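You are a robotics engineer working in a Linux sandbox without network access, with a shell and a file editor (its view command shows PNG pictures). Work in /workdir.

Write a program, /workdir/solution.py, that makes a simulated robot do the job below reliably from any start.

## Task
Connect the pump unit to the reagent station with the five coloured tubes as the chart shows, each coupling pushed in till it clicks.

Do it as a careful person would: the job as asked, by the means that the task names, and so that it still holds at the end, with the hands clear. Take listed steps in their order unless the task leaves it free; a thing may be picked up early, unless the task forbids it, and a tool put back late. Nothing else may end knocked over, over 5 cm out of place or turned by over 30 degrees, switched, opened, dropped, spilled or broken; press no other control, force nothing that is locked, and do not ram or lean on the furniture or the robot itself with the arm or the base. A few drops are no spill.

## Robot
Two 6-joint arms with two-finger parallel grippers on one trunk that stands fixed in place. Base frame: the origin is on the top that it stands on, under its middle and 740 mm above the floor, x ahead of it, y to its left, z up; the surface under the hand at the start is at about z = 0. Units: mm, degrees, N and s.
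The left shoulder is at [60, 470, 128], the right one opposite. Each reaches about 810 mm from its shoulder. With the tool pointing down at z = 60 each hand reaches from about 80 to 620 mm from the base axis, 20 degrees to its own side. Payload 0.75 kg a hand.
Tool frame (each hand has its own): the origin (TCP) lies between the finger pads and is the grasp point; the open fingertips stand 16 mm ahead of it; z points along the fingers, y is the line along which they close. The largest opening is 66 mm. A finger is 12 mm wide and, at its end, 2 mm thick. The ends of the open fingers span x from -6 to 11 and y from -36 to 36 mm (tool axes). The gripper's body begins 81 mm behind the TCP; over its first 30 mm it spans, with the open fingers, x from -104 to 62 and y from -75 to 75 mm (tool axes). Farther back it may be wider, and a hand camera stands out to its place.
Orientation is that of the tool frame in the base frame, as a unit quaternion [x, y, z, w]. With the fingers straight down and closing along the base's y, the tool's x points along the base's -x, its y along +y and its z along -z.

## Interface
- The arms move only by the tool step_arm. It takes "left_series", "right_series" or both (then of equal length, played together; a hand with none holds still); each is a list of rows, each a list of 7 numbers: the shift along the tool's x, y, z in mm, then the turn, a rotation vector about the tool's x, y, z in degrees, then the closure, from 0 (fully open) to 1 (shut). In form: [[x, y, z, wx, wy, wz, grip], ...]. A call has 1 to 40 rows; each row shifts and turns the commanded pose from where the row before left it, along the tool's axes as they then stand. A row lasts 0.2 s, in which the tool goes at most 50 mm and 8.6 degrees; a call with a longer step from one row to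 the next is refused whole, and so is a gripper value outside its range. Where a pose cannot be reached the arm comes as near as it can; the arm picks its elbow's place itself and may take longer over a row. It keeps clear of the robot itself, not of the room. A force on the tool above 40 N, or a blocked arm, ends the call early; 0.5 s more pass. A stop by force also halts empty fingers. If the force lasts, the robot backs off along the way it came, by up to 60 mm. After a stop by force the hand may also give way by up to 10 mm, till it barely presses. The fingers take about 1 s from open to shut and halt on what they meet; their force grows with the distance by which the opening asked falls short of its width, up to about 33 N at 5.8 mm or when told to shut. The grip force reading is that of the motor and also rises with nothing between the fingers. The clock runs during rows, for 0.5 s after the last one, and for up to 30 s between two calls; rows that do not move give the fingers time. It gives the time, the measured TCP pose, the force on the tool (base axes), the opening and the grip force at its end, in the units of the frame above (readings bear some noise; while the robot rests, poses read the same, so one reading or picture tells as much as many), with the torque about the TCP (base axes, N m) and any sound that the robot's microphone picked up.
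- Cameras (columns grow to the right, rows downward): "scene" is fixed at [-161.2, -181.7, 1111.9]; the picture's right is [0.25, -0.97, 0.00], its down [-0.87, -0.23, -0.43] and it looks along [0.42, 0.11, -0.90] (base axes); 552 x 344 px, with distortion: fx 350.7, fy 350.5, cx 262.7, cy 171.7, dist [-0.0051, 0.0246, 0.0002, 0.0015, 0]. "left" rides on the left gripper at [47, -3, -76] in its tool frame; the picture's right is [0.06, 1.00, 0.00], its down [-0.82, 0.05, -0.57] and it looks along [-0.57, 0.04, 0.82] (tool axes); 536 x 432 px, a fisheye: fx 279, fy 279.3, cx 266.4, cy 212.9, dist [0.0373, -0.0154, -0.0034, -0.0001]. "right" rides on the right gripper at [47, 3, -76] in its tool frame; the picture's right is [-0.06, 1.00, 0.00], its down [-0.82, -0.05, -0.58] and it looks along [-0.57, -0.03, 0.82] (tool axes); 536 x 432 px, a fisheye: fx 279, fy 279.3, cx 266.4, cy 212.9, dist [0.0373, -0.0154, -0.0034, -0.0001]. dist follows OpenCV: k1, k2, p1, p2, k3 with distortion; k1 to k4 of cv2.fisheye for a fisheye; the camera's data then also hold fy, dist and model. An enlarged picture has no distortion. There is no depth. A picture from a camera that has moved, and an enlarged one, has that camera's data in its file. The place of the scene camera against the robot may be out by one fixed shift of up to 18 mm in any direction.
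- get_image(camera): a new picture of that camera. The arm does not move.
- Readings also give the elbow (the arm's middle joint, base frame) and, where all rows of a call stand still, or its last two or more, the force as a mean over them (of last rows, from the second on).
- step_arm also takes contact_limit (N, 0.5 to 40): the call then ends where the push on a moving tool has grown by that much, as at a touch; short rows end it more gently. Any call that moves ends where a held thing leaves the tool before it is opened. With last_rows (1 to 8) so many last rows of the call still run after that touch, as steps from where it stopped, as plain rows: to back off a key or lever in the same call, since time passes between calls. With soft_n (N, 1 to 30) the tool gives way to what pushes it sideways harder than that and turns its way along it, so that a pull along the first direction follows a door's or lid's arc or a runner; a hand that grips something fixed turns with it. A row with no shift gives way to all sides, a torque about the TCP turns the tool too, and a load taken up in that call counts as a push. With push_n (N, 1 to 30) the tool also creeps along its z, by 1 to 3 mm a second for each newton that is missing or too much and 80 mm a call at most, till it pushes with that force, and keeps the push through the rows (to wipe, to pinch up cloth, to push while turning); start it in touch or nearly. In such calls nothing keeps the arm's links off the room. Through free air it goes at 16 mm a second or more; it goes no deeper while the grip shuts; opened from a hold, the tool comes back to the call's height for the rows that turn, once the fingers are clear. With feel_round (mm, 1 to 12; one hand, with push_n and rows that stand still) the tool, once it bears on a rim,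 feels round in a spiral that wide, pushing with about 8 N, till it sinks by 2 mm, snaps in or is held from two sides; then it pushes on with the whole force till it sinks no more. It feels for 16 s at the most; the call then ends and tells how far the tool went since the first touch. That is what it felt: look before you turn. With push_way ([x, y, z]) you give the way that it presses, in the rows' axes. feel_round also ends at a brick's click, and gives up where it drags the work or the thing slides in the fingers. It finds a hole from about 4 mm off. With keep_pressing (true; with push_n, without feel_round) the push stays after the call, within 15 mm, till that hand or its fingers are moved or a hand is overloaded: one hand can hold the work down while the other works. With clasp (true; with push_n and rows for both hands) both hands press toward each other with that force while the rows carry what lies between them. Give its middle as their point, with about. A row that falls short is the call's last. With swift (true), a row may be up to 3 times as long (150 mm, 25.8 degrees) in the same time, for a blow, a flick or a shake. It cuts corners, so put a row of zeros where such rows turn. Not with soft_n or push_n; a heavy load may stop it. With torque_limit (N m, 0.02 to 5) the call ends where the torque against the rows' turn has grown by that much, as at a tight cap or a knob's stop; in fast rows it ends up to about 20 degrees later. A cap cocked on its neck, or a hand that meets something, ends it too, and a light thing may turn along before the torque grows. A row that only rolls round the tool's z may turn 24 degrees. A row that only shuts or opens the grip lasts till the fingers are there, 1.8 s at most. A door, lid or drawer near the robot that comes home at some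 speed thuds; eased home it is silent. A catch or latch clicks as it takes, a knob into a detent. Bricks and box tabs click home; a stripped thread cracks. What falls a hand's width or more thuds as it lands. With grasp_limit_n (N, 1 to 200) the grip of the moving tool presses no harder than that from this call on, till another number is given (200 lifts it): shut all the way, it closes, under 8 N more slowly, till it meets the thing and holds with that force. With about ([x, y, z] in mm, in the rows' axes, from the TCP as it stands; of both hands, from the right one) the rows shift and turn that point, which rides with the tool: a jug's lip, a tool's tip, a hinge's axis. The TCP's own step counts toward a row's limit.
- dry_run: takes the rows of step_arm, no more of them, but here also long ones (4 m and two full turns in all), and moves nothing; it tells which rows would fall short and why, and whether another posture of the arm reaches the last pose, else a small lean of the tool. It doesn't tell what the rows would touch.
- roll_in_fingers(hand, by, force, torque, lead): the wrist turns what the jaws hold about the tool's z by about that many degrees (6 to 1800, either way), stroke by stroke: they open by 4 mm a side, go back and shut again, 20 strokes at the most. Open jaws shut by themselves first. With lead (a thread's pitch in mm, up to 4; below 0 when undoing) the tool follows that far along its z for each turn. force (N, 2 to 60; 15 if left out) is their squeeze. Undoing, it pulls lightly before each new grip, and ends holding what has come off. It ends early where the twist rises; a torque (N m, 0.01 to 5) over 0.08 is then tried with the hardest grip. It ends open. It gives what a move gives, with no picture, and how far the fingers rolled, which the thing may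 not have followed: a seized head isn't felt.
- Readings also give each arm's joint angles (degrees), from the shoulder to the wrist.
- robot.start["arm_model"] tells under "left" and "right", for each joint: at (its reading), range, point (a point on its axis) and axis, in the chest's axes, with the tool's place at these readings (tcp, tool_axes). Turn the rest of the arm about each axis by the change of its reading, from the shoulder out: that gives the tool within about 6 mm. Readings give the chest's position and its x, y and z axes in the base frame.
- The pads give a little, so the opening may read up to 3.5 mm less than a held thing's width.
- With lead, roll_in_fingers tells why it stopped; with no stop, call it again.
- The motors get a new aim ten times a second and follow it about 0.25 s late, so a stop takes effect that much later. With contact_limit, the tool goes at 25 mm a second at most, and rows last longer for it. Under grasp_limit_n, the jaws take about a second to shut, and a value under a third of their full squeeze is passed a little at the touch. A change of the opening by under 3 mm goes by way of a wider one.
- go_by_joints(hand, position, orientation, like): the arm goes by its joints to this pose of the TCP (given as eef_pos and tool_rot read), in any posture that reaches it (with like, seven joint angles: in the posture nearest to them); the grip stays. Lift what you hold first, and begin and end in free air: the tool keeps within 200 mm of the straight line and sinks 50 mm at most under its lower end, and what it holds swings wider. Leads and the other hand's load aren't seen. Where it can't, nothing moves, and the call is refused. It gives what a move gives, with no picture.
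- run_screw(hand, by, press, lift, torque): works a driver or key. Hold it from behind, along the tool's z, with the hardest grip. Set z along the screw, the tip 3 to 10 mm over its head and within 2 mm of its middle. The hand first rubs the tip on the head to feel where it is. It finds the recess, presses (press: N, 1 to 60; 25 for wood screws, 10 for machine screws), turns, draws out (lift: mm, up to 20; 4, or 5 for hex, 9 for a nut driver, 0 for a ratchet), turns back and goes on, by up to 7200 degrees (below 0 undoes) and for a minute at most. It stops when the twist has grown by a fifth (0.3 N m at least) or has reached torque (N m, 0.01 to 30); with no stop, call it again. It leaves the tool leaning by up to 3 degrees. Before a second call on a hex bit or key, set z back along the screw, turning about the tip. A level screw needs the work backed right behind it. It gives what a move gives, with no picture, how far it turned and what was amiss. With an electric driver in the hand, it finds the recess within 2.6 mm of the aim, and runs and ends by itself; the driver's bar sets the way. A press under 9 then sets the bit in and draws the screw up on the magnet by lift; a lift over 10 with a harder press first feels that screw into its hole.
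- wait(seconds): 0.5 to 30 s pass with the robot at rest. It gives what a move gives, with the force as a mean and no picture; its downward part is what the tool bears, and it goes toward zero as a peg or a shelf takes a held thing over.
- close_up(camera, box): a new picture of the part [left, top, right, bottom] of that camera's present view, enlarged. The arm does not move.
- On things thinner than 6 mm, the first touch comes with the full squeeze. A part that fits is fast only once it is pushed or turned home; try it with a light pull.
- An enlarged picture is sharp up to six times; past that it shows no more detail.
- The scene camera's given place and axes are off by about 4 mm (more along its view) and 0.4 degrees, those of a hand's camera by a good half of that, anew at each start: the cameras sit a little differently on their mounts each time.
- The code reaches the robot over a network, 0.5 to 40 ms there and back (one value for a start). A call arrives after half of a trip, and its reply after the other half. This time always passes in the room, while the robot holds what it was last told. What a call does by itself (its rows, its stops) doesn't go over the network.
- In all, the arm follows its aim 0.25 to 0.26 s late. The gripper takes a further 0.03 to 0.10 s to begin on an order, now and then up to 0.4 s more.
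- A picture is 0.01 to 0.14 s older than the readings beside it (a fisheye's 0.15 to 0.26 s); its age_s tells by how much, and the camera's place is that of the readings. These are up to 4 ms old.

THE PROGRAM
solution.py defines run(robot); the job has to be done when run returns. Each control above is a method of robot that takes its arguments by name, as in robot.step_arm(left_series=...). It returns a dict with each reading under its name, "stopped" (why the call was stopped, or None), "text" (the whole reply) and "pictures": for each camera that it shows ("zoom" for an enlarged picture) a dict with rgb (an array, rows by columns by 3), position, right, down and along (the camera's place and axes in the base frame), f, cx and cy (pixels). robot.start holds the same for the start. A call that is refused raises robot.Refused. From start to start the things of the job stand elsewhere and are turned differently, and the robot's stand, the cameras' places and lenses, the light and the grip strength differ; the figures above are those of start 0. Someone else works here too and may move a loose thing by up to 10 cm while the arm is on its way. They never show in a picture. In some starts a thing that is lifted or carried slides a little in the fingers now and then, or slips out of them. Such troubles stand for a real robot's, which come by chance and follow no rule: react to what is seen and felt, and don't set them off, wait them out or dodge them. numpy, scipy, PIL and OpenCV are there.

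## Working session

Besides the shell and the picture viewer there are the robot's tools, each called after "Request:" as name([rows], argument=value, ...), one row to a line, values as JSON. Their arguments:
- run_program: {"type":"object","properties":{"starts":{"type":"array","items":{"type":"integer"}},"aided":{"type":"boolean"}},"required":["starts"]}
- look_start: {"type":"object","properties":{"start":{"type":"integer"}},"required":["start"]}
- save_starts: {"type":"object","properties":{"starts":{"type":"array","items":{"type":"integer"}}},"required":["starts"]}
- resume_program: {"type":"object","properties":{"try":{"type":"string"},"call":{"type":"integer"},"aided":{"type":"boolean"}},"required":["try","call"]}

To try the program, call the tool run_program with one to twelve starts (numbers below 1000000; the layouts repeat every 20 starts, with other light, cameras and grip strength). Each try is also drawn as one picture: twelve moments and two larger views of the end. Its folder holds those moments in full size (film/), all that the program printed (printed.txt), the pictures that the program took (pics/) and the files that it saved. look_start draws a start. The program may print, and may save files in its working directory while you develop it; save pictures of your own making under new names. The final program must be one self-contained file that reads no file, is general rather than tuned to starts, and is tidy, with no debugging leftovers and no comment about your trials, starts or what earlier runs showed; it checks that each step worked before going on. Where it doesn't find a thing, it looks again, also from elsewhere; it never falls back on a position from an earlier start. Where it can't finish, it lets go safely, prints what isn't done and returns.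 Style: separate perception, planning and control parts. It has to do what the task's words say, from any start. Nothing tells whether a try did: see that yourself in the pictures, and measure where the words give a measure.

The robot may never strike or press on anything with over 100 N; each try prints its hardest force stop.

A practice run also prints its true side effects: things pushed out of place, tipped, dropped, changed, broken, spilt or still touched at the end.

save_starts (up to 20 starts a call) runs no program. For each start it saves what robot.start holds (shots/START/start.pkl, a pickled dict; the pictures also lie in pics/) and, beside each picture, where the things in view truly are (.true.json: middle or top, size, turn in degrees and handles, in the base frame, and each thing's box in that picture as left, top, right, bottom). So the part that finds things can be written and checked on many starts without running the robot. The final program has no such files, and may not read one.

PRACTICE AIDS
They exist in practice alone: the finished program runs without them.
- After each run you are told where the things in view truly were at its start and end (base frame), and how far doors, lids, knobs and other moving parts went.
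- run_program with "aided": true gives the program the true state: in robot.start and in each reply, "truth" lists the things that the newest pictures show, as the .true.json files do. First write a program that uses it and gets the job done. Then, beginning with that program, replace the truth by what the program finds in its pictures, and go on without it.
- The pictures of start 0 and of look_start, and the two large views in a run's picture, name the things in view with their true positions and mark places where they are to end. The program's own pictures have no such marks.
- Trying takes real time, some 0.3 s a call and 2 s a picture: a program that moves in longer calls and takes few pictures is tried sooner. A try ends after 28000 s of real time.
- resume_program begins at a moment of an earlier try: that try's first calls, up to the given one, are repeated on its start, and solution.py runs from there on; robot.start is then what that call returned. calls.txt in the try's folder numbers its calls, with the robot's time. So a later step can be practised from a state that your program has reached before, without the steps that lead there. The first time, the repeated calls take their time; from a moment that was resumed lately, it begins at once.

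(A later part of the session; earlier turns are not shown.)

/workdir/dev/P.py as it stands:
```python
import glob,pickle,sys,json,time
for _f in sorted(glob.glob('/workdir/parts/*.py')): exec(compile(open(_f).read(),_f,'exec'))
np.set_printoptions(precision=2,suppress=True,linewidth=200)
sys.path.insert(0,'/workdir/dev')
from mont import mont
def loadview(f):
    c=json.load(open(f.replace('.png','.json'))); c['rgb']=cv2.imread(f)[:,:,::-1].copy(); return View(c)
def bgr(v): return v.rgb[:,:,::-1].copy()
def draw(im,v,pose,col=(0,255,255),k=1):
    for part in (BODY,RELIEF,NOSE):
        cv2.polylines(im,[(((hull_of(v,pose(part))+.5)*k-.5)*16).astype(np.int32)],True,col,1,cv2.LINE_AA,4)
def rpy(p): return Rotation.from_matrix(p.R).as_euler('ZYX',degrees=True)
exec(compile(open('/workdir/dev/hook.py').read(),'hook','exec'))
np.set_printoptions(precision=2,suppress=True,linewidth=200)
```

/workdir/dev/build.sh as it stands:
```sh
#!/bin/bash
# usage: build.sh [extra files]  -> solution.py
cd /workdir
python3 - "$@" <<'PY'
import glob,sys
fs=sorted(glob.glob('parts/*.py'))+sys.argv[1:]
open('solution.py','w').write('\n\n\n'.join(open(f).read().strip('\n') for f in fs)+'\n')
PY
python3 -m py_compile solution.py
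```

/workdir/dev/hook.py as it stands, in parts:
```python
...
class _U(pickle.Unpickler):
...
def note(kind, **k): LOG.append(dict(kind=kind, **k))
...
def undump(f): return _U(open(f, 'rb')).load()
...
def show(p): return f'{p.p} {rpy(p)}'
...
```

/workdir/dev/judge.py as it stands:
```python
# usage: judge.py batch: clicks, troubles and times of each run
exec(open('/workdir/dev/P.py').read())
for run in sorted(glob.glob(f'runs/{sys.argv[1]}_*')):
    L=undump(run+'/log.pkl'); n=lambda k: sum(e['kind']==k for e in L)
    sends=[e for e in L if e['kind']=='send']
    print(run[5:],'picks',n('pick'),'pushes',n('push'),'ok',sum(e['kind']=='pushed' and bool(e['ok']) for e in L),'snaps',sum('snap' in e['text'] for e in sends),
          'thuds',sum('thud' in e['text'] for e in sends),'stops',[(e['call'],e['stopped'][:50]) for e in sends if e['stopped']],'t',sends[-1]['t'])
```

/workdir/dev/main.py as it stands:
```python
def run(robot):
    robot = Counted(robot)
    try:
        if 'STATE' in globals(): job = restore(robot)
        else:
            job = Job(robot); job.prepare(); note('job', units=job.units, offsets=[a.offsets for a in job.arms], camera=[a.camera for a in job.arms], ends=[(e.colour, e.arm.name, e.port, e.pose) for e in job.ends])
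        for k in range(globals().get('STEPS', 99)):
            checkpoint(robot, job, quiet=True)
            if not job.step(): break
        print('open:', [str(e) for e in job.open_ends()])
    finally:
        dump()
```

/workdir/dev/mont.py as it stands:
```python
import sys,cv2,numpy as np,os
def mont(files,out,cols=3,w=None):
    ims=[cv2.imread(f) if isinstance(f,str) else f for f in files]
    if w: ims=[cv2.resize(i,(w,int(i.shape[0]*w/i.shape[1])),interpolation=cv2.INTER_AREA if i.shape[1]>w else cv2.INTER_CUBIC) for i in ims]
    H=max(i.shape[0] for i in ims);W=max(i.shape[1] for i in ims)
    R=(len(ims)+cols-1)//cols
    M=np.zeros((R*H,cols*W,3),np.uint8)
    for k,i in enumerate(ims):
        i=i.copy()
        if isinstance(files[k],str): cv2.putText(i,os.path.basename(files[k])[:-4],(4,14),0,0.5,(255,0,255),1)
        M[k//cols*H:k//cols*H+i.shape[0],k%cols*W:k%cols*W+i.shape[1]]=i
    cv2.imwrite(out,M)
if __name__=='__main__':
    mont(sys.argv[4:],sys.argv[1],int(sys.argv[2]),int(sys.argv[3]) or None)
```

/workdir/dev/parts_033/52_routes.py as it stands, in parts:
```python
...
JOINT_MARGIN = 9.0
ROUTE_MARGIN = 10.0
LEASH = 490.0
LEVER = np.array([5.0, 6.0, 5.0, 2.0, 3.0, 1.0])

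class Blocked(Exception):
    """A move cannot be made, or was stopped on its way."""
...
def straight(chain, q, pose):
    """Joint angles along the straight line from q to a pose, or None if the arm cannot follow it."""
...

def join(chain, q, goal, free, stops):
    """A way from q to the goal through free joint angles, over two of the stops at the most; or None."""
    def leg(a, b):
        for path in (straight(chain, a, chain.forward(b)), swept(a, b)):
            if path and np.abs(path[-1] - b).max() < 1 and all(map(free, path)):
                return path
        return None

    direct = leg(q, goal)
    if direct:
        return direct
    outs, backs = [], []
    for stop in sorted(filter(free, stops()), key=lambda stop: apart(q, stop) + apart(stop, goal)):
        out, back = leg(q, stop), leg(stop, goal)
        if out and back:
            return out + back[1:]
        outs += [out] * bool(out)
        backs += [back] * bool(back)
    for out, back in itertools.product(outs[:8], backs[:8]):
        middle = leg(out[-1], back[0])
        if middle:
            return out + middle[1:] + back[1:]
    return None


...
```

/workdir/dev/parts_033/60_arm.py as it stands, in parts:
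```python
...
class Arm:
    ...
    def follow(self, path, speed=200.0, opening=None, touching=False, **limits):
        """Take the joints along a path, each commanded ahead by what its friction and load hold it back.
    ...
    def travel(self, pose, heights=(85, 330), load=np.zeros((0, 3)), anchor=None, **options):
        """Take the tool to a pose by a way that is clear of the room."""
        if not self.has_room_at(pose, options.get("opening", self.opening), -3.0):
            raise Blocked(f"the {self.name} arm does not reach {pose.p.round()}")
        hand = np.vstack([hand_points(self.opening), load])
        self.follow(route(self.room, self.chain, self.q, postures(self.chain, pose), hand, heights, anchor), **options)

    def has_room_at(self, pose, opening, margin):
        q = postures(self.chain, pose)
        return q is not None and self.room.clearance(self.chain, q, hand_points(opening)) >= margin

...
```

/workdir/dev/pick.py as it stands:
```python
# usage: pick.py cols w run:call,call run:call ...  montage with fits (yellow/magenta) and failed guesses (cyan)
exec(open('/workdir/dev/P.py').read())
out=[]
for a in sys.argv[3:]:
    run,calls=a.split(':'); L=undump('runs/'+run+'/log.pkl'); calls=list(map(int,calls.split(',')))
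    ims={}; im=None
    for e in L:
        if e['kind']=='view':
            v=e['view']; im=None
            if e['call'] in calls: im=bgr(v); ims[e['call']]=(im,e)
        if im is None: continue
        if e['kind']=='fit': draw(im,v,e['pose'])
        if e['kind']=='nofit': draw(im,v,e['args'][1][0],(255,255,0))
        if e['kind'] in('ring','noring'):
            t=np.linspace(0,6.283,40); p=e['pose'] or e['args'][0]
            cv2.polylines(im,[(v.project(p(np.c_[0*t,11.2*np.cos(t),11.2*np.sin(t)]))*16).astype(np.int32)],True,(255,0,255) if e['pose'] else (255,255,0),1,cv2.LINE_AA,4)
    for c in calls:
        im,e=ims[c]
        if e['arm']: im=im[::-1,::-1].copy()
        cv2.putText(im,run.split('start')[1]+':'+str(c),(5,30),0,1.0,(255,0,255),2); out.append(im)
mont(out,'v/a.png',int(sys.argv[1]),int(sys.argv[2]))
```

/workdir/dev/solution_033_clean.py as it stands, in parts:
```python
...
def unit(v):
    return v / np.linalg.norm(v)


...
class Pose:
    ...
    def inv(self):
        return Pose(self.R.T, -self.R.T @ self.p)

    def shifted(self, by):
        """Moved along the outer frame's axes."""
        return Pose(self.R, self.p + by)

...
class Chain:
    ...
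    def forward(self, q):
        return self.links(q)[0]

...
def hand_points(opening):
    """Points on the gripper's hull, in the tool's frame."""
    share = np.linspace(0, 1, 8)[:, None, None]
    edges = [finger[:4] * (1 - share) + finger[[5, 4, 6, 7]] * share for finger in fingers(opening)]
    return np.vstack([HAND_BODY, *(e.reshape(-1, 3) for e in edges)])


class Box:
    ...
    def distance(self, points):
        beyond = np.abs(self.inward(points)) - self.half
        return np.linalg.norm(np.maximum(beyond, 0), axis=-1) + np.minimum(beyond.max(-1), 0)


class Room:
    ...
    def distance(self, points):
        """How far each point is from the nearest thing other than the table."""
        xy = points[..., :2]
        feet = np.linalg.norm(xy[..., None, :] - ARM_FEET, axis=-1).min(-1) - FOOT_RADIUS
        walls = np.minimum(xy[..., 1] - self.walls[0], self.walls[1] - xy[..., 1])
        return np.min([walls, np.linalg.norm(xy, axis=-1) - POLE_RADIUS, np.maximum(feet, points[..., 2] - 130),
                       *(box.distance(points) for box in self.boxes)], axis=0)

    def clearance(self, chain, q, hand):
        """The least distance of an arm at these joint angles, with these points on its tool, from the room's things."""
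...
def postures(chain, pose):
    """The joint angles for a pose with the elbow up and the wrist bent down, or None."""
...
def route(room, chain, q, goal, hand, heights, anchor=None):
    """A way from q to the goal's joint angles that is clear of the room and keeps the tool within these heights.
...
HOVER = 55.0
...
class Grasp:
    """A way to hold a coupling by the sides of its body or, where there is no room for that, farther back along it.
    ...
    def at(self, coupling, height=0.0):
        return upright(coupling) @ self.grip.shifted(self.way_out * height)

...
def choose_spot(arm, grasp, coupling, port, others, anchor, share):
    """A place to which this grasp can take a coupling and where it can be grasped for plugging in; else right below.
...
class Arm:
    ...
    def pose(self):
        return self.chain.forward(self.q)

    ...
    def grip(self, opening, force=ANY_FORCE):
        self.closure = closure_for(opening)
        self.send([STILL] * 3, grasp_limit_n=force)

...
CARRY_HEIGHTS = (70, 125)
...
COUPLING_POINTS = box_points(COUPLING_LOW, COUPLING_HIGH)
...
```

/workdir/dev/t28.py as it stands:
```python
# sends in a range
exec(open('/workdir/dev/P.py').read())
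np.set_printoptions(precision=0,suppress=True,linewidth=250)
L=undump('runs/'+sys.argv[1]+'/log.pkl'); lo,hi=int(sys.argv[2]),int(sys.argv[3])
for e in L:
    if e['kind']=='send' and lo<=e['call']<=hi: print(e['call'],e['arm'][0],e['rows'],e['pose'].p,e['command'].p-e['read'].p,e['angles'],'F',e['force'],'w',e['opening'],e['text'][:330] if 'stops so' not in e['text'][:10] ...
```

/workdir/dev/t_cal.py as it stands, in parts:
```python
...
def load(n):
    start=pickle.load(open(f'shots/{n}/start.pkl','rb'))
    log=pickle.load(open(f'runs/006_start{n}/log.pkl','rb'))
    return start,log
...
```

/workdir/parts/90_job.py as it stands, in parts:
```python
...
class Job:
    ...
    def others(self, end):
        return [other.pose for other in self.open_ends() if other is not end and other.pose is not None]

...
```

```bash
cd /workdir && ls runs/035_start180 | tr '\n' ' '; cat > dev/t53.py <<'E'
exec(open('/workdir/dev/P.py').read())
L=undump('runs/035_start180/log.pkl')
job=_U(open('runs/035_start180/ck_196.pkl','rb')).load()
arm=job.arms[0]; end=[e for e in job.ends if e.colour=='black' and e.arm is arm][0]
e=[e for e in L if e['kind']=='send' and e['call']==207][0]
arm.angles=e['angles']; arm.opening=e['opening']
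print({k:show(v) for k,v in job.units.items()}, arm.offsets)
grasp=Grasp(-15,-10,False,25)
c=arm.pose@grasp.grip.inv()
spot=choose_spot(arm,grasp,c,end.port,job.others(end),end.anchor,0); print('spot',show(spot))
hand=np.vstack([hand_points(arm.opening),grasp.grip.inv()(COUPLING_POINTS)])
way=route(arm.room,arm.chain,arm.q,postures(arm.chain,grasp.at(spot,HOVER)),hand,CARRY_HEIGHTS,end.anchor)
for q in way:
    t=arm.chain.forward(q); d=arm.room.distance(t(hand)); k=d.argmin()
    print(t.p,q.round(),round(arm.room.clearance(arm.chain,q,hand),1),'hand',d[k].round(1),hand[k],t(hand[k]))
print([x for x in L if x['kind']=='send' and x['call']==208][0]['text'])
E
python3 dev/t53.py
```

```text
calls.txt ck_105.pkl ck_150.pkl ck_196.pkl ck_219.pkl ck_266.pkl ck_301.pkl ck_332.pkl ck_381.pkl ck_39.pkl ck_415.pkl ck_450.pkl ck_474.pkl ck_59.pkl film film.png log.pkl pics printed.txt solution.py {'pump': '[311.94 207.6   61.97] [-0.34  0.    0.  ]', 'station': '[ 308.7  -113.01   62.62] [-0.67  0.    0.  ]'} [-0.25 -0.58  0.17  2.82 -0.82  0.4 ]
spot [180.74 292.47   8.  ] [35.67  0.    0.  ]
[259.53 359.02  74.46] [ 19. -24. 146.  16.  47.  88.] 0.3 hand 0.3 [ 20. -75. -80.] [318.79 348.2  168.25]
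[249.49 352.39  74.52] [ 20. -25. 147.  17.  48.  84.] 1.4 hand 1.4 [  6.67 -75.   -80.  ] [311.41 348.49 165.19]
[239.44 345.76  74.59] [ 22. -25. 147.  18.  49.  79.] 6.6 hand 6.6 [-20. -75. -80.] [310.96 359.93 158.91]
[229.4  339.13  74.65] [ 24. -26. 148.  19.  51.  76.] 10.7 hand 10.7 [-20. -75. -80.] [302.05 346.5  158.86]
[219.35 332.5   74.71] [ 26. -26. 148.  20.  52.  72.] 20.2 hand 20.2 [-20.  75. -93.] [166.9  415.09 146.14]
[209.3  325.87  74.77] [ 29. -26. 148.  20.  53.  69.] 19.3 hand 19.3 [  6.67  75.   -80.  ] [148.37 389.79 140.12]
[199.26 319.24  74.83] [ 31. -26. 148.  21.  53.  65.] 17.4 hand 17.4 [  6.67  75.   -80.  ] [144.95 389.04 140.01]
[189.21 312.61  74.89] [ 34. -26. 148.  21.  54.  62.] 15.6 hand 15.6 [ 20.  75. -80.] [132.01 379.55 143.25]
[179.17 305.98  74.95] [ 37. -26. 148.  21.  55.  59.] 14.6 hand 14.6 [ 20.  75. -80.] [128.88 378.43 143.13]
stops so far: 1, the hardest at 45 N | stopped in row 5 (left hand): the force on the tool passed its limit at 45 N (the readings are from after the stop); the commanded pose is now the measured one
```

```bash
cd /workdir && python3 - <<'E'
p='parts/52_routes.py'; s=open(p).read()
s=s.replace('ROUTE_MARGIN = 10.0\n','ROUTE_MARGIN = 10.0\nTIGHT, STEP_OUT = 6.0, 15.0\n')
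s=s.replace('''def join(chain''','''def step_out(room, chain, q, hand):
    """Where the arm has little room at q, the joint angles a short step away at which it has the most; else q."""
    if room.clearance(chain, q, hand) > TIGHT:
        return q
    steps = [unit(np.array(step, float)) for step in itertools.product((-1, 0, 1), (-1, 0, 1), (0, 1)) if any(step)]
    ways = [straight(chain, q, chain.forward(q).shifted(STEP_OUT * step)) for step in steps]
    return max([q, *(way[-1] for way in ways if way)], key=lambda at: room.clearance(chain, at, hand))


def join(chain''')
open(p,'w').write(s)
p='parts/60_arm.py'; s=open(p).read()
old=s[s.index('        """Take the tool to a pose by a way that is clear of the room."""'):s.index('    def has_room_at')]
new='''        """Take the tool to a pose by a way that is clear of the room; tight places are left and entered slowly."""
        if not self.has_room_at(pose, options.get("opening", self.opening), -3.0):
            raise Blocked(f"the {self.name} arm does not reach {pose.p.round()}")
        hand = np.vstack([hand_points(self.opening), load])
        start, goal = self.q, postures(self.chain, pose)
        first, last = (step_out(self.room, self.chain, q, hand) for q in (start, goal))
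        way = route(self.room, self.chain, first, last, hand, heights, anchor)
        if first is not start:
            self.follow([start, first], speed=40.0)
        self.follow(way, **options)
        if last is not goal:
            self.follow([last, goal], speed=40.0)

'''
s=s.replace(old,new); open(p,'w').write(s)
E
cat >> dev/hook.py <<'E'
_so = step_out
def step_out(room, chain, q, hand):
    r = _so(room, chain, q, hand)
    if r is not q: note('stepout', at=chain.forward(q).p, by=chain.forward(r).p - chain.forward(q).p, c=(room.clearance(chain, q, hand), room.clearance(chain, r, hand)))
    return r
E
dev/state.sh runs/035_start180 196; dev/build.sh dev/hook.py dev/state.py dev/main.py; awk 'length>120' parts/* | wc -l
```

```text
0
```

Request:
resume_program(try="035_start180", call=196)

```text
start 180: the program ran to its end; ended at 679 s after 279 calls; force stops 0; side effects: none; picture: runs/036_start180/film.png
truly, at the start (base frame, mm): blue tube middle [233.0, -37.0, 4.0]; blue coupling middle [172.0, 240.0, 8.0], turned -78.0 degrees; blue coupling middle [272.0, -320.0, 8.0], turned -178.0 degrees; green tube middle [236.0, 158.0, 5.0]; green coupling middle [173.0, 439.0, 8.0], turned -76.0 degrees; green coupling middle [298.0, -123.0, 8.0], turned -77.0 degrees; red tube middle [280.0, 75.0, 3.0]; red coupling middle [295.0, 363.0, 8.0], turned 17.0 degrees; red coupling middle [270.0, -212.0, 8.0], turned 11.0 degrees; yellow tube middle [95.0, 64.0, 3.0]; yellow coupling middle [89.0, 352.0, 8.0], turned -63.0 degrees; yellow coupling middle [102.0, -224.0, 8.0], turned -106.0 degrees; black tube middle [208.0, 77.0, 3.0]; black coupling middle [269.0, 358.0, 8.0], turned 51.0 degrees; black coupling middle [154.0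, -205.0, 8.0], turned -77.0 degrees
truly, at the end (base frame, mm): blue tube middle [159.0, 90.0, 28.0]; blue coupling middle [298.0, 210.0, 60.0], turned 1.0 degrees; blue coupling middle [298.0, -2.0, 60.0], turned 101.0 degrees; green tube middle [182.0, 128.0, 32.0]; green coupling middle [298.0, 318.0, 60.0], turned -98.0 degrees; green coupling middle [298.0, -56.0, 60.0], turned -179.0 degrees; red tube middle [161.0, 14.0, 26.0]; red coupling middle [298.0, 102.0, 60.0], turned -90.0 degrees; red coupling middle [298.0, -110.0, 60.0], turned 125.0 degrees; yellow tube middle [198.0, 50.0, 44.0]; yellow coupling middle [298.0, 264.0, 60.0], turned -108.0 degrees; yellow coupling middle [298.0, -164.0, 60.0], turned 51.0 degrees; black tube middle [185.0, -32.0, 26.0]; black coupling middle [298.0, 156.0, 60.0], turned 85.0 degrees; black coupling middle [297.0, -218.0, 60.0], turned 54.0 degrees
open: []
```

```bash
cd /workdir && cat > dev/t54.py <<'E'
exec(open('/workdir/dev/P.py').read())
np.set_printoptions(precision=0,suppress=True,linewidth=250)
for d in sorted(glob.glob('runs/'+sys.argv[1]+'*')):
    L=undump(d+'/log.pkl'); call=0; out=[]
    for e in L:
        call=e.get('call',call)
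        if e['kind']=='stepout': out.append(f"#{call} {e['at']} by {e['by']} {e['c'][0]:.0f}->{e['c'][1]:.0f}")
    print(d,len(out),*out[:int(sys.argv[2])],sep='\n  ')
E
python3 dev/t54.py 036 30; python3 dev/t28.py 036_start180 194 218 | cut -c1-160
```

```text
runs/036_start180
  1
  #318 [262. 317. 120.] by [ 11. -11.  -0.] 4->18
197 l 13 [251. 370.  72.] [ 2. -2.  1.] [ 15. -33. 155.  20.  40.  77.] F [2. 1. 3.] w 25.0 
199 l 4 [261. 361.  35.] [ 1. -3.  1.] [ 19. -22. 157.  22.  27.  75.] F [ 1. -0.  2.] w 25.0 
201 l 2 [261. 359.  36.] [ 6. -4.  7.] [ 20. -22. 157.  21.  27.  77.] F [-1.  2. -2.] w 25.0 
202 l 5 [266. 359.  21.] [0. 0. 0.] [ 20. -17. 157.  27.  22.  69.] F [-3.  2.  5.] w 25.0 stopped in row 5 (left hand): the force on the tool changed by as muc
203 l 3 [266. 358.  22.] [ 0.  1. -1.] [ 20. -18. 157.  27.  22.  69.] F [-2. -1.  0.] w 15.4 
204 l 3 [266. 359.  21.] [-0.  0. -0.] [ 20. -17. 157.  26.  22.  70.] F [-2.  2.  2.] w 14.9 
206 l 5 [249. 361.  71.] [ 5. -4.  8.] [ 21. -32. 155.  14.  38.  86.] F [ 1.  1. -3.] w 14.9 
207 l 5 [195. 292.  74.] [ 1. -3.  1.] [ 44. -32. 154.  14.  37.  90.] F [ 3. -2.  0.] w 14.9 
208 l 3 [205. 284.  40.] [ 2.  0. -1.] [ 44. -22. 156.  22.  26.  80.] F [ 0. -1.  2.] w 14.9 
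209 l 5 [211. 282.  23.] [2. 0. 0.] [ 43. -17. 156.  27.  22.  73.] F [ 0. -1.  2.] w 14.9 
210 l 3 [210. 282.  23.] [2. 0. 1.] [ 43. -17. 157.  28.  22.  72.] F [ 1. -1.  1.] w 29.9 
211 l 4 [197. 292.  73.] [ 3. -6.  7.] [ 44. -31. 154.  14.  37.  89.] F [ 1.  1. -3.] w 29.9 
212 l 10 [209. 267.  75.] [ 1. -5.  4.] [ 74.   6. 123. -29.  81. 145.] F [-0.  5. -1.] w 25.2 
214 l 3 [209. 277.  74.] [ 2. -4.  4.] [ 71.   9. 121. -25.  86. 152.] F [-2.  2. -1.] w 25.2 
216 l 3 [208. 276.  39.] [2. 2. 2.] [ 71.  13. 123. -25.  79. 155.] F [ 0. -2.  2.] w 25.2 
218 l 2 [209. 276.  39.] [ 2. -0.  6.] [ 70.  13. 123. -25.  79. 154.] F [-0. -2. -2.] w 25.2 
```

```bash
cd /workdir && sed -i 's/^way=route(arm.room,arm.chain,arm.q,/q0=step_out(arm.room,arm.chain,arm.q,hand)\nway=[arm.q,(arm.q+q0)\/2]+route(arm.room,arm.chain,q0,/' dev/t53.py && python3 dev/t53.py | cut -c1-80 | sed -n 3,14p; dev/build.sh dev/hook.py dev/main.py
```

```text
[259.53 359.02  74.46] [ 19. -24. 146.  16.  47.  88.] 0.3 hand 0.3 [ 20. -75. -
[259.65 358.92  81.93] [ 19. -25. 145.  16.  49.  89.] 7.7 hand 7.7 [ 20. -75. -
[259.53 359.02  89.46] [ 19. -26. 144.  15.  51.  89.] 14.2 hand 14.2 [  6.67 -7
[253.63 347.22  93.57] [ 22. -26. 144.  15.  52.  88.] 13.5 hand 13.5 [ -6.67 -7
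[247.72 335.41  97.68] [ 25. -26. 143.  16.  53.  87.] 14.0 hand 14.0 [-20. -75.
[241.81 323.61 101.78] [ 28. -26. 142.  16.  55.  85.] 18.0 hand 18.0 [-20. -75.
[235.91 311.8  105.89] [ 31. -25. 140.  16.  56.  84.] 22.4 hand 22.4 [-20. -75.
[230. 300. 110.] [ 34. -24. 139.  16.  57.  83.] 27.7 hand 27.7 [-20. -75. -80.]
[219.83 301.2  102.99] [ 34. -25. 141.  17.  56.  78.] 27.3 hand 27.3 [-20. -75.
[209.67 302.39  95.98] [ 35. -25. 143.  19.  56.  73.] 32.6 hand 32.6 [-20. -75.
[199.5  303.59  88.97] [ 35. -26. 144.  20.  56.  68.] 29.3 hand 29.3 [  6.67  7
[189.33 304.79  81.96] [ 36. -26. 146.  20.  55.  64.] 21.9 hand 21.9 [ 20.  75.
```

Request:
run_program(starts=[220,227,228,212,215,217])

```text
start 220: the program ran to its end; ended at 634 s after 451 calls; force stops 0; side effects: none; picture: runs/037_start220/film.png
truly, at the start (base frame, mm): blue tube middle [233.0, -37.0, 4.0]; blue coupling middle [172.0, 240.0, 8.0], turned -78.0 degrees; blue coupling middle [272.0, -320.0, 8.0], turned -178.0 degrees; green tube middle [236.0, 158.0, 5.0]; green coupling middle [173.0, 439.0, 8.0], turned -76.0 degrees; green coupling middle [298.0, -123.0, 8.0], turned -77.0 degrees; red tube middle [280.0, 75.0, 3.0]; red coupling middle [295.0, 363.0, 8.0], turned 17.0 degrees; red coupling middle [270.0, -212.0, 8.0], turned 11.0 degrees; yellow tube middle [95.0, 64.0, 3.0]; yellow coupling middle [89.0, 352.0, 8.0], turned -63.0 degrees; yellow coupling middle [102.0, -224.0, 8.0], turned -106.0 degrees; black tube middle [208.0, 77.0, 3.0]; black coupling middle [269.0, 358.0, 8.0], turned 51.0 degrees; black coupling middle [154.0, -205.0, 8.0], turned -77.0 degrees
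truly, at the end (base frame, mm): blue tube middle [164.0, 74.0, 28.0]; blue coupling middle [298.0, 210.0, 60.0], turned -89.0 degrees; blue coupling middle [298.0, -2.0, 60.0], turned 135.0 degrees; green tube middle [192.0, 129.0, 35.0]; green coupling middle [298.0, 318.0, 60.0], turned -88.0 degrees; green coupling middle [298.0, -56.0, 60.0], turned 126.0 degrees; red tube middle [160.0, 23.0, 28.0]; red coupling middle [298.0, 102.0, 60.0], turned -73.0 degrees; red coupling middle [298.0, -110.0, 60.0], turned 171.0 degrees; yellow tube middle [200.0, 55.0, 34.0]; yellow coupling middle [298.0, 264.0, 60.0], turned -97.0 degrees; yellow coupling middle [298.0, -164.0, 60.0], turned 99.0 degrees; black tube middle [187.0, -30.0, 26.0]; black coupling middle [298.0, 156.0, 60.0], turned 48.0 degrees; black coupling middle [298.0, -218.0, 60.0], turned 86.0 degrees
open: []

start 227: the program ran to its end; ended at 715 s after 514 calls; force stops 0; side effects: none; picture: runs/037_start227/film.png
truly, at the start (base frame, mm): blue tube middle [241.0, 41.0, 3.0]; blue coupling middle [212.0, 327.0, 8.0], turned -84.0 degrees; blue coupling middle [270.0, -246.0, 8.0], turned -92.0 degrees; green tube middle [162.0, 22.0, 3.0]; green coupling middle [161.0, 310.0, 8.0], turned -62.0 degrees; green coupling middle [162.0, -266.0, 8.0], turned -69.0 degrees; red tube middle [307.0, 17.0, 7.0]; red coupling middle [323.0, 303.0, 8.0], turned 172.0 degrees; red coupling middle [346.0, -267.0, 8.0], turned 10.0 degrees; yellow tube middle [77.0, 24.0, 3.0]; yellow coupling middle [101.0, 311.0, 8.0], turned -69.0 degrees; yellow coupling middle [53.0, -263.0, 8.0], turned -112.0 degrees; black tube middle [323.0, -59.0, 3.0]; black coupling middle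 [342.0, 227.0, 8.0], turned 33.0 degrees; black coupling middle [317.0, -345.0, 8.0], turned -121.0 degrees
truly, at the end (base frame, mm): blue tube middle [209.0, 10.0, 25.0]; blue coupling middle [348.0, 110.0, 60.0], turned 79.0 degrees; blue coupling middle [348.0, -102.0, 60.0], turned 159.0 degrees; green tube middle [231.0, 28.0, 35.0]; green coupling middle [347.0, 218.0, 60.0], turned -95.0 degrees; green coupling middle [348.0, -156.0, 60.0], turned 162.0 degrees; red tube middle [230.0, -50.0, 29.0]; red coupling middle [348.0, 2.0, 60.0], turned 89.0 degrees; red coupling middle [348.0, -210.0, 60.0], turned 89.0 degrees; yellow tube middle [247.0, -49.0, 43.0]; yellow coupling middle [348.0, 164.0, 60.0], turned 84.0 degrees; yellow coupling middle [348.0, -264.0, 60.0], turned 140.0 degrees; black tube middle [230.0, -128.0, 32.0]; black coupling middle [348.0, 56.0, 60.0], turned -63.0 degrees; black coupling middle [347.0, -318.0, 60.0], turned -97.0 degrees
Trouble with the yellow coupling for the station: it is not to be seen where it lay
Trouble with the yellow coupling for the station: it was not found
Trouble with the yellow coupling for the station: it is not to be seen where it lay
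open: []

start 228: the program ran to its end; ended at 617 s after 375 calls; force stops 0; side effects: none; picture: runs/037_start228/film.png
truly, at the start (base frame, mm): blue tube middle [254.0, -49.0, 3.0]; blue coupling middle [249.0, 239.0, 8.0], turned -89.0 degrees; blue coupling middle [259.0, -337.0, 8.0], turned -97.0 degrees; green tube middle [179.0, -62.0, 3.0]; green coupling middle [182.0, 226.0, 8.0], turned -62.0 degrees; green coupling middle [175.0, -350.0, 8.0], turned -70.0 degrees; red tube middle [325.0, -97.0, 3.0]; red coupling middle [337.0, 190.0, 8.0], turned -48.0 degrees; red coupling middle [313.0, -385.0, 8.0], turned -49.0 degrees; yellow tube middle [106.0, 78.0, 3.0]; yellow coupling middle [158.0, 362.0, 8.0], turned -74.0 degrees; yellow coupling middle [55.0, -205.0, 8.0], turned -117.0 degrees; black tube middle [215.0, -50.0, 3.0]; black coupling middle [215.0, 238.0, 8.0], turned -66.0 degrees; black coupling middle [215.0, -338.0, 8.0], turned -72.0 degrees
truly, at the end (base frame, mm): blue tube middle [208.0, -4.0, 25.0]; blue coupling middle [348.0, 110.0, 60.0], turned -41.0 degrees; blue coupling middle [348.0, -102.0, 60.0], turned 156.0 degrees; green tube middle [231.0, 30.0, 36.0]; green coupling middle [348.0, 218.0, 60.0], turned -80.0 degrees; green coupling middle [348.0, -156.0, 60.0], turned -53.0 degrees; red tube middle [208.0, -96.0, 26.0]; red coupling middle [348.0, 2.0, 60.0], turned -87.0 degrees; red coupling middle [348.0, -210.0, 60.0], turned -85.0 degrees; yellow tube middle [247.0, -50.0, 44.0]; yellow coupling middle [348.0, 164.0, 60.0], turned 75.0 degrees; yellow coupling middle [348.0, -264.0, 60.0], turned -49.0 degrees; black tube middle [231.0, -132.0, 36.0]; black coupling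 middle [348.0, 56.0, 60.0], turned -118.0 degrees; black coupling middle [348.0, -318.0, 60.0], turned 63.0 degrees
open: []

start 212: the program ran to its end; ended at 599 s after 441 calls; force stops 0; side effects: none; picture: runs/037_start212/film.png
truly, at the start (base frame, mm): blue tube middle [169.0, 21.0, 4.0]; blue coupling middle [177.0, 307.0, 8.0], turned 173.0 degrees; blue coupling middle [154.0, -266.0, 8.0], turned 152.0 degrees; green tube middle [179.0, -55.0, 4.0]; green coupling middle [227.0, 225.0, 9.0], turned -115.0 degrees; green coupling middle [171.0, -343.0, 8.0], turned 119.0 degrees; red tube middle [302.0, -66.0, 3.0]; red coupling middle [311.0, 221.0, 8.0], turned -37.0 degrees; red coupling middle [305.0, -354.0, 8.0], turned 3.0 degrees; yellow tube middle [68.0, 2.0, 3.0]; yellow coupling middle [91.0, 289.0, 8.0], turned -69.0 degrees; yellow coupling middle [45.0, -285.0, 8.0], turned -112.0 degrees; black tube middle [280.0, -133.0, 4.0]; black coupling middle [336.0, 149.0, 8.0], turned 0.0 degrees; black coupling middle [237.0, -418.0, 8.0], turned 153.0 degrees
truly, at the end (base frame, mm): blue tube middle [221.0, -32.0, 29.0]; blue coupling middle [348.0, 110.0, 60.0], turned 57.0 degrees; blue coupling middle [348.0, -102.0, 60.0], turned -71.0 degrees; green tube middle [237.0, 22.0, 31.0]; green coupling middle [348.0, 218.0, 60.0], turned -68.0 degrees; green coupling middle [348.0, -156.0, 60.0], turned -90.0 degrees; red tube middle [211.0, -117.0, 23.0]; red coupling middle [348.0, 2.0, 60.0], turned -28.0 degrees; red coupling middle [348.0, -210.0, 60.0], turned -117.0 degrees; yellow tube middle [249.0, -51.0, 41.0]; yellow coupling middle [348.0, 164.0, 60.0], turned -71.0 degrees; yellow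 coupling middle [348.0, -264.0, 60.0], turned -85.0 degrees; black tube middle [234.0, -134.0, 28.0]; black coupling middle [348.0, 56.0, 60.0], turned 57.0 degrees; black coupling middle [348.0, -318.0, 60.0], turned -104.0 degrees
open: []

start 215: the program ran to its end; ended at 532 s after 387 calls; force stops 0; side effects: none; picture: runs/037_start215/film.png
truly, at the start (base frame, mm): blue tube middle [295.0, 33.0, 3.0]; blue coupling middle [242.0, 316.0, 8.0], turned -83.0 degrees; blue coupling middle [351.0, -249.0, 8.0], turned -22.0 degrees; green tube middle [300.0, -166.0, 4.0]; green coupling middle [346.0, 114.0, 8.0], turned 90.0 degrees; green coupling middle [279.0, -444.0, 8.0], turned -156.0 degrees; red tube middle [404.0, -18.0, 4.0]; red coupling middle [385.0, 269.0, 8.0], turned 11.0 degrees; red coupling middle [418.0, -306.0, 8.0], turned -109.0 degrees; yellow tube middle [224.0, -122.0, 3.0]; yellow coupling middle [211.0, 166.0, 8.0], turned -62.0 degrees; yellow coupling middle [237.0, -410.0, 8.0], turned -102.0 degrees; black tube middle [414.0, -128.0, 3.0]; black coupling middle [446.0, 156.0, 8.0], turned -54.0 degrees; black coupling middle [363.0, -411.0, 8.0], turned -124.0 degrees
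truly, at the end (base frame, mm): blue tube middle [309.0, 7.0, 25.0]; blue coupling middle [448.0, 110.0, 60.0], turned -100.0 degrees; blue coupling middle [448.0, -102.0, 60.0], turned -138.0 degrees; green tube middle [334.0, 23.0, 28.0]; green coupling middle [448.0, 218.0, 60.0], turned 88.0 degrees; green coupling middle [448.0, -156.0, 60.0], turned 151.0 degrees; red tube middle [328.0, -50.0, 31.0]; red coupling middle [448.0, 2.0, 60.0], turned -81.0 degrees; red coupling middle [447.0, -210.0, 60.0], turned 98.0 degrees; yellow tube middle [348.0, -50.0, 43.0]; yellow coupling middle [448.0, 164.0, 60.0], turned -49.0 degrees; yellow coupling middle [448.0, -264.0, 60.0], turned 28.0 degrees; black tube middle [333.0, -135.0, 28.0]; black coupling middle [448.0, 56.0, 60.0], turned -44.0 degrees; black coupling middle [448.0, -318.0, 60.0], turned 129.0 degrees
open: []

start 217: the program ran to its end; ended at 564 s after 409 calls; force stops 0; side effects: none; picture: runs/037_start217/film.png
truly, at the start (base frame, mm): blue tube middle [204.0, 33.0, 3.0]; blue coupling middle [160.0, 318.0, 8.0], turned -81.0 degrees; blue coupling middle [248.0, -252.0, 8.0], turned -89.0 degrees; green tube middle [171.0, -120.0, 3.0]; green coupling middle [154.0, 167.0, 8.0], turned -58.0 degrees; green coupling middle [189.0, -408.0, 8.0], turned -66.0 degrees; red tube middle [297.0, -99.0, 3.0]; red coupling middle [285.0, 188.0, 8.0], turned 11.0 degrees; red coupling middle [323.0, -384.0, 8.0], turned 151.0 degrees; yellow tube middle [113.0, 3.0, 3.0]; yellow coupling middle [82.0, 290.0, 8.0], turned -58.0 degrees; yellow coupling middle [145.0, -283.0, 8.0], turned -100.0 degrees; black tube middle [331.0, 14.0, 3.0]; black coupling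 middle [339.0, 302.0, 8.0], turned 42.0 degrees; black coupling middle [337.0, -273.0, 8.0], turned 116.0 degrees
truly, at the end (base frame, mm): blue tube middle [208.0, 4.0, 25.0]; blue coupling middle [348.0, 110.0, 60.0], turned -107.0 degrees; blue coupling middle [348.0, -102.0, 60.0], turned 117.0 degrees; green tube middle [232.0, 31.0, 33.0]; green coupling middle [348.0, 218.0, 60.0], turned -159.0 degrees; green coupling middle [348.0, -156.0, 60.0], turned -95.0 degrees; red tube middle [228.0, -51.0, 29.0]; red coupling middle [348.0, 2.0, 60.0], turned 94.0 degrees; red coupling middle [348.0, -210.0, 60.0], turned -99.0 degrees; yellow tube middle [248.0, -50.0, 43.0]; yellow coupling middle [348.0, 164.0, 60.0], turned -113.0 degrees; yellow coupling middle [348.0, -264.0, 60.0], turned -98.0 degrees; black tube middle [230.0, -132.0, 30.0]; black coupling middle [348.0, 56.0, 60.0], turned 102.0 degrees; black coupling middle [347.0, -318.0, 60.0], turned -173.0 degrees
open: []
```

```bash
cd /workdir; python3 dev/story.py runs/037_start227 | cut -c1-190 | grep -n "yellow"; python3 dev/t54.py 037 0 | tr '\n' ' '; python3 dev/judge.py 037 | cut -c1-200
```

```text
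13:#351 l yellow [97 311 85] -> [99 310 9 / 85 -0 -0] (38, 10, 0, 25, -1) D w14.9 | *13.3 ok
14:#383 r yellow [47 -267 -101] -> [47 -266 8 / -100 1 -0] (38, -20, 0, 25, -1) D w14.7
15:#400 r yellow [249 -267 0] nofit@402
16:#450 r yellow [239 -273 -49] -> [238 -271 9 / -49 4 -0] (38, 0, 0, 25, -1) D w18.6
17:#463 r yellow [238 -226 -3] nofit@469
18:#479 r yellow [257 -249 -47] -> [256 -247 9 / -46 1 0] (38, 0, 0, 25, -1) D w14.7 | *11.6 ok
runs/037_start212   0 runs/037_start215   0 runs/037_start217   0 runs/037_start220   0 runs/037_start227   2 runs/037_start228   0 037_start212 picks 15 pushes 10 ok 10 snaps 10 thuds 0 stops [] t 598.6
037_start215 picks 11 pushes 10 ok 10 snaps 10 thuds 0 stops [] t 531.1
037_start217 picks 12 pushes 11 ok 10 snaps 10 thuds 0 stops [] t 563.6
037_start220 picks 15 pushes 11 ok 10 snaps 10 thuds 0 stops [] t 633.9
037_start227 picks 17 pushes 10 ok 10 snaps 10 thuds 0 stops [] t 714.6
037_start228 picks 11 pushes 10 ok 10 snaps 10 thuds 0 stops [] t 616.8
```

```bash
cd /workdir && python3 - <<'E'
exec(open('/workdir/dev/P.py').read())
np.set_printoptions(precision=0,suppress=True,linewidth=250)
L=undump('runs/037_start227/log.pkl')
print([(e['call'],(e['arm'] or 's')[0]) for e in L if e['kind']=='view' and 383<=e['call']<=482])
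E
python3 dev/t28.py 037_start227 392 403 | cut -c1-130; python3 dev/t28.py 037_start227 456 470 | cut -c1-130
```

```text
[(383, 's'), (385, 'r'), (387, 'r'), (394, 'r'), (402, 'r'), (403, 'r'), (407, 's'), (408, 's'), (409, 's'), (410, 's'), (411, 's'), (412, 's'), (414, 'r'), (416, 'r'), (418, 'r'), (420, 'r'), (422, 'r'), (424, 'r'), (426, 'r'), (428, 'r'), (433, 's'), (434, 's'), (435, 's'), (436, 's'), (437, 's'), (438, 's'), (439, 's'), (441, 'r'), (443, 'r'), (445, 'r'), (447, 'r'), (452, 'r'), (454, 'r'), (465, 'r'), (467, 'r'), (469, 'r'), (470, 'r'), (474, 's'), (475, 's'), (476, 's'), (477, 's'), (478, 's'), (479, 's'), (481, 'r')]
392 r 16 [ 293. -266.   97.] [ 2. -1.  3.] [ 61. -13. 139. -47.  44.  95.] F [ 1.  5. -1.] w 14.8 
393 r 4 [ 292. -267.   68.] [ 2.  0. -1.] [ 61.  -8. 142. -53.  40. 103.] F [-0.  1.  2.] w 14.8 
395 r 4 [ 282. -268.   93.] [3. 7. 8.] [ 63. -13. 141. -47.  45.  97.] F [ 0.  0. -4.] w 14.8 
396 r 4 [ 241. -243.   74.] [2. 5. 3.] [ 78.   2. 131. -43.  66.  97.] F [-1. -4.  0.] w 14.8 
397 r 3 [ 242. -255.   41.] [ 2. -2.  0.] [ 77.   5. 136. -47.  60. 103.] F [0. 1. 2.] w 14.8 
398 r 5 [ 243. -258.   29.] [ 0. -4. -3.] [ 77.   7. 137. -49.  57. 106.] F [-2.  3. 11.] w 14.7 
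399 r 3 [ 242. -260.   25.] [ 1. -2.  1.] [ 77.   7. 138. -49.  57. 107.] F [0. 1. 2.] w 29.8 
400 r 4 [ 242. -243.   72.] [1. 5. 9.] [ 78.   2. 131. -44.  65.  98.] F [ 0. -1. -4.] w 29.8 
401 r 4 [ 241. -266.   76.] [ 2. -1.  4.] [ 73. -13. 145. -49.  49. 109.] F [ 0.  4. -0.] w 24.8 
456 r 5 [ 233. -267.   24.] [1. 0. 1.] [ 70.   9. 129. -31.  63. 139.] F [1. 1. 2.] w 25.5 
457 r 3 [ 233. -268.   23.] [2. 1. 2.] [ 70.  10. 130. -31.  63. 140.] F [1. 0. 3.] w 18.6 
458 r 5 [ 233. -267.   78.] [7. 1. 9.] [ 70.   2. 126. -28.  73. 133.] F [-1. -0. -3.] w 18.6 
459 r 8 [ 237. -231.   75.] [-4.  6.  7.] [ 77.  -5. 137. -46.  54. 113.] F [ 4.  0. -1.] w 18.7 
460 r 3 [ 237. -232.   42.] [-6.  8.  1.] [ 77.   1. 139. -51.  49. 121.] F [ 4. -2.  3.] w 19.0 
461 r 5 [ 238. -232.   26.] [-9. 10.  1.] [ 77.   4. 140. -54.  47. 126.] F [ 6. -4.  6.] w 19.2 
462 r 3 [ 229. -224.   25.] [0. 1. 2.] [ 79.   4. 140. -54.  46. 126.] F [1. 0. 1.] w 30.5 
463 r 4 [ 229. -222.   78.] [3. 3. 8.] [ 79.  -5. 136. -46.  54. 113.] F [-0. -1. -3.] w 30.4 
464 r 2 [ 230. -223.   78.] [ 2. -1.  4.] [ 79.  -5. 137. -46.  54. 114.] F [-0.  4.  0.] w 24.9 
466 r 8 [ 256. -245.   79.] [5. 2. 5.] [ 67.   4. 122. -28.  70. 127.] F [-2. -3. -0.] w 24.8 
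468 r 2 [ 261. -249.   67.] [2. 4. 6.] [ 68.   8. 121. -31.  71. 132.] F [-2. -4.  0.] w 24.8 
```

```bash
cd /workdir && python3 dev/pick.py 4 360 037_start227:394,402,403,410,414,447,454,465,467,469,470,481
```

```text
(no output)
```

View /workdir/v/a.png

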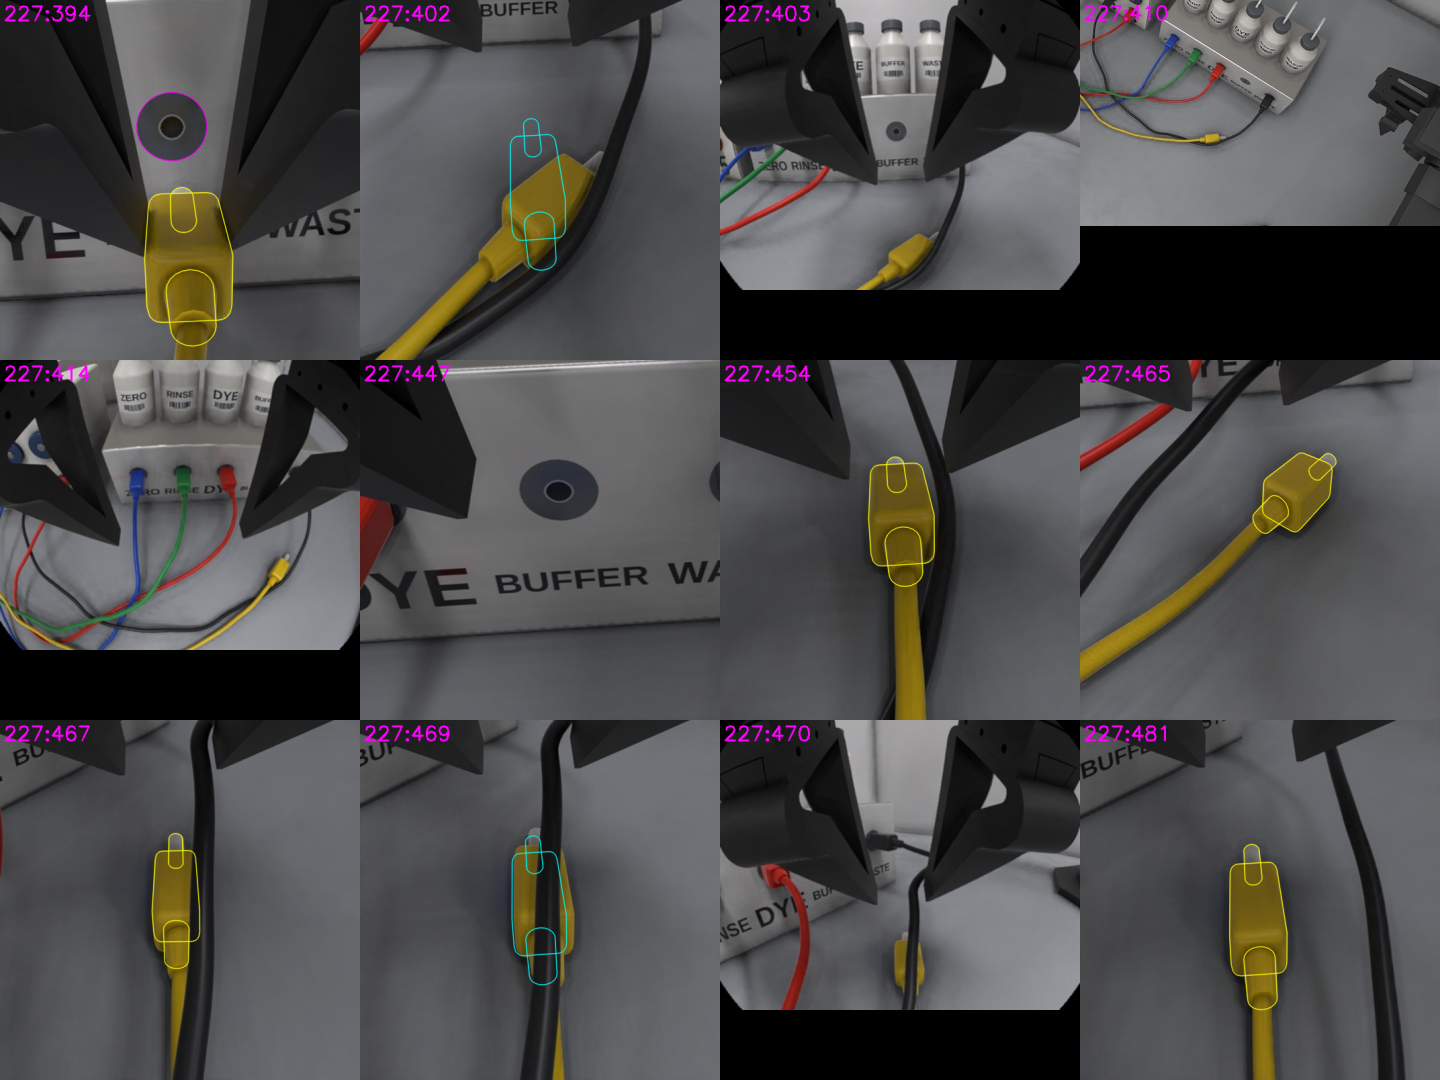

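```bash
cd /workdir && dev/build.sh dev/run.py && rm -rf dev/parts_038 && cp -r parts dev/parts_038 && cp solution.py dev/solution_038_clean.py && awk 'length>120' solution.py | wc -l && grep -c "pickle\|note(\|STATE" solution.py; diff solution.py dev/solution_033_clean.py | grep -c '^[<>]'; tail -n 14 solution.py
```

```text
0
0
36

def run(robot):
    job = Job(robot)
    try:
        job.prepare()
        while job.step():
            pass
    except (Blocked, robot.Refused) as trouble:
        print(f"The work cannot go on: {trouble}")
        for arm in job.arms:
            with contextlib.suppress(Blocked, robot.Refused):
                retire(arm)
    undone = [str(end) for end in job.open_ends()] if job.ends else ["all five tubes"]
    print("Not connected: " + ", ".join(undone) if undone else "All five tubes are connected.")
```

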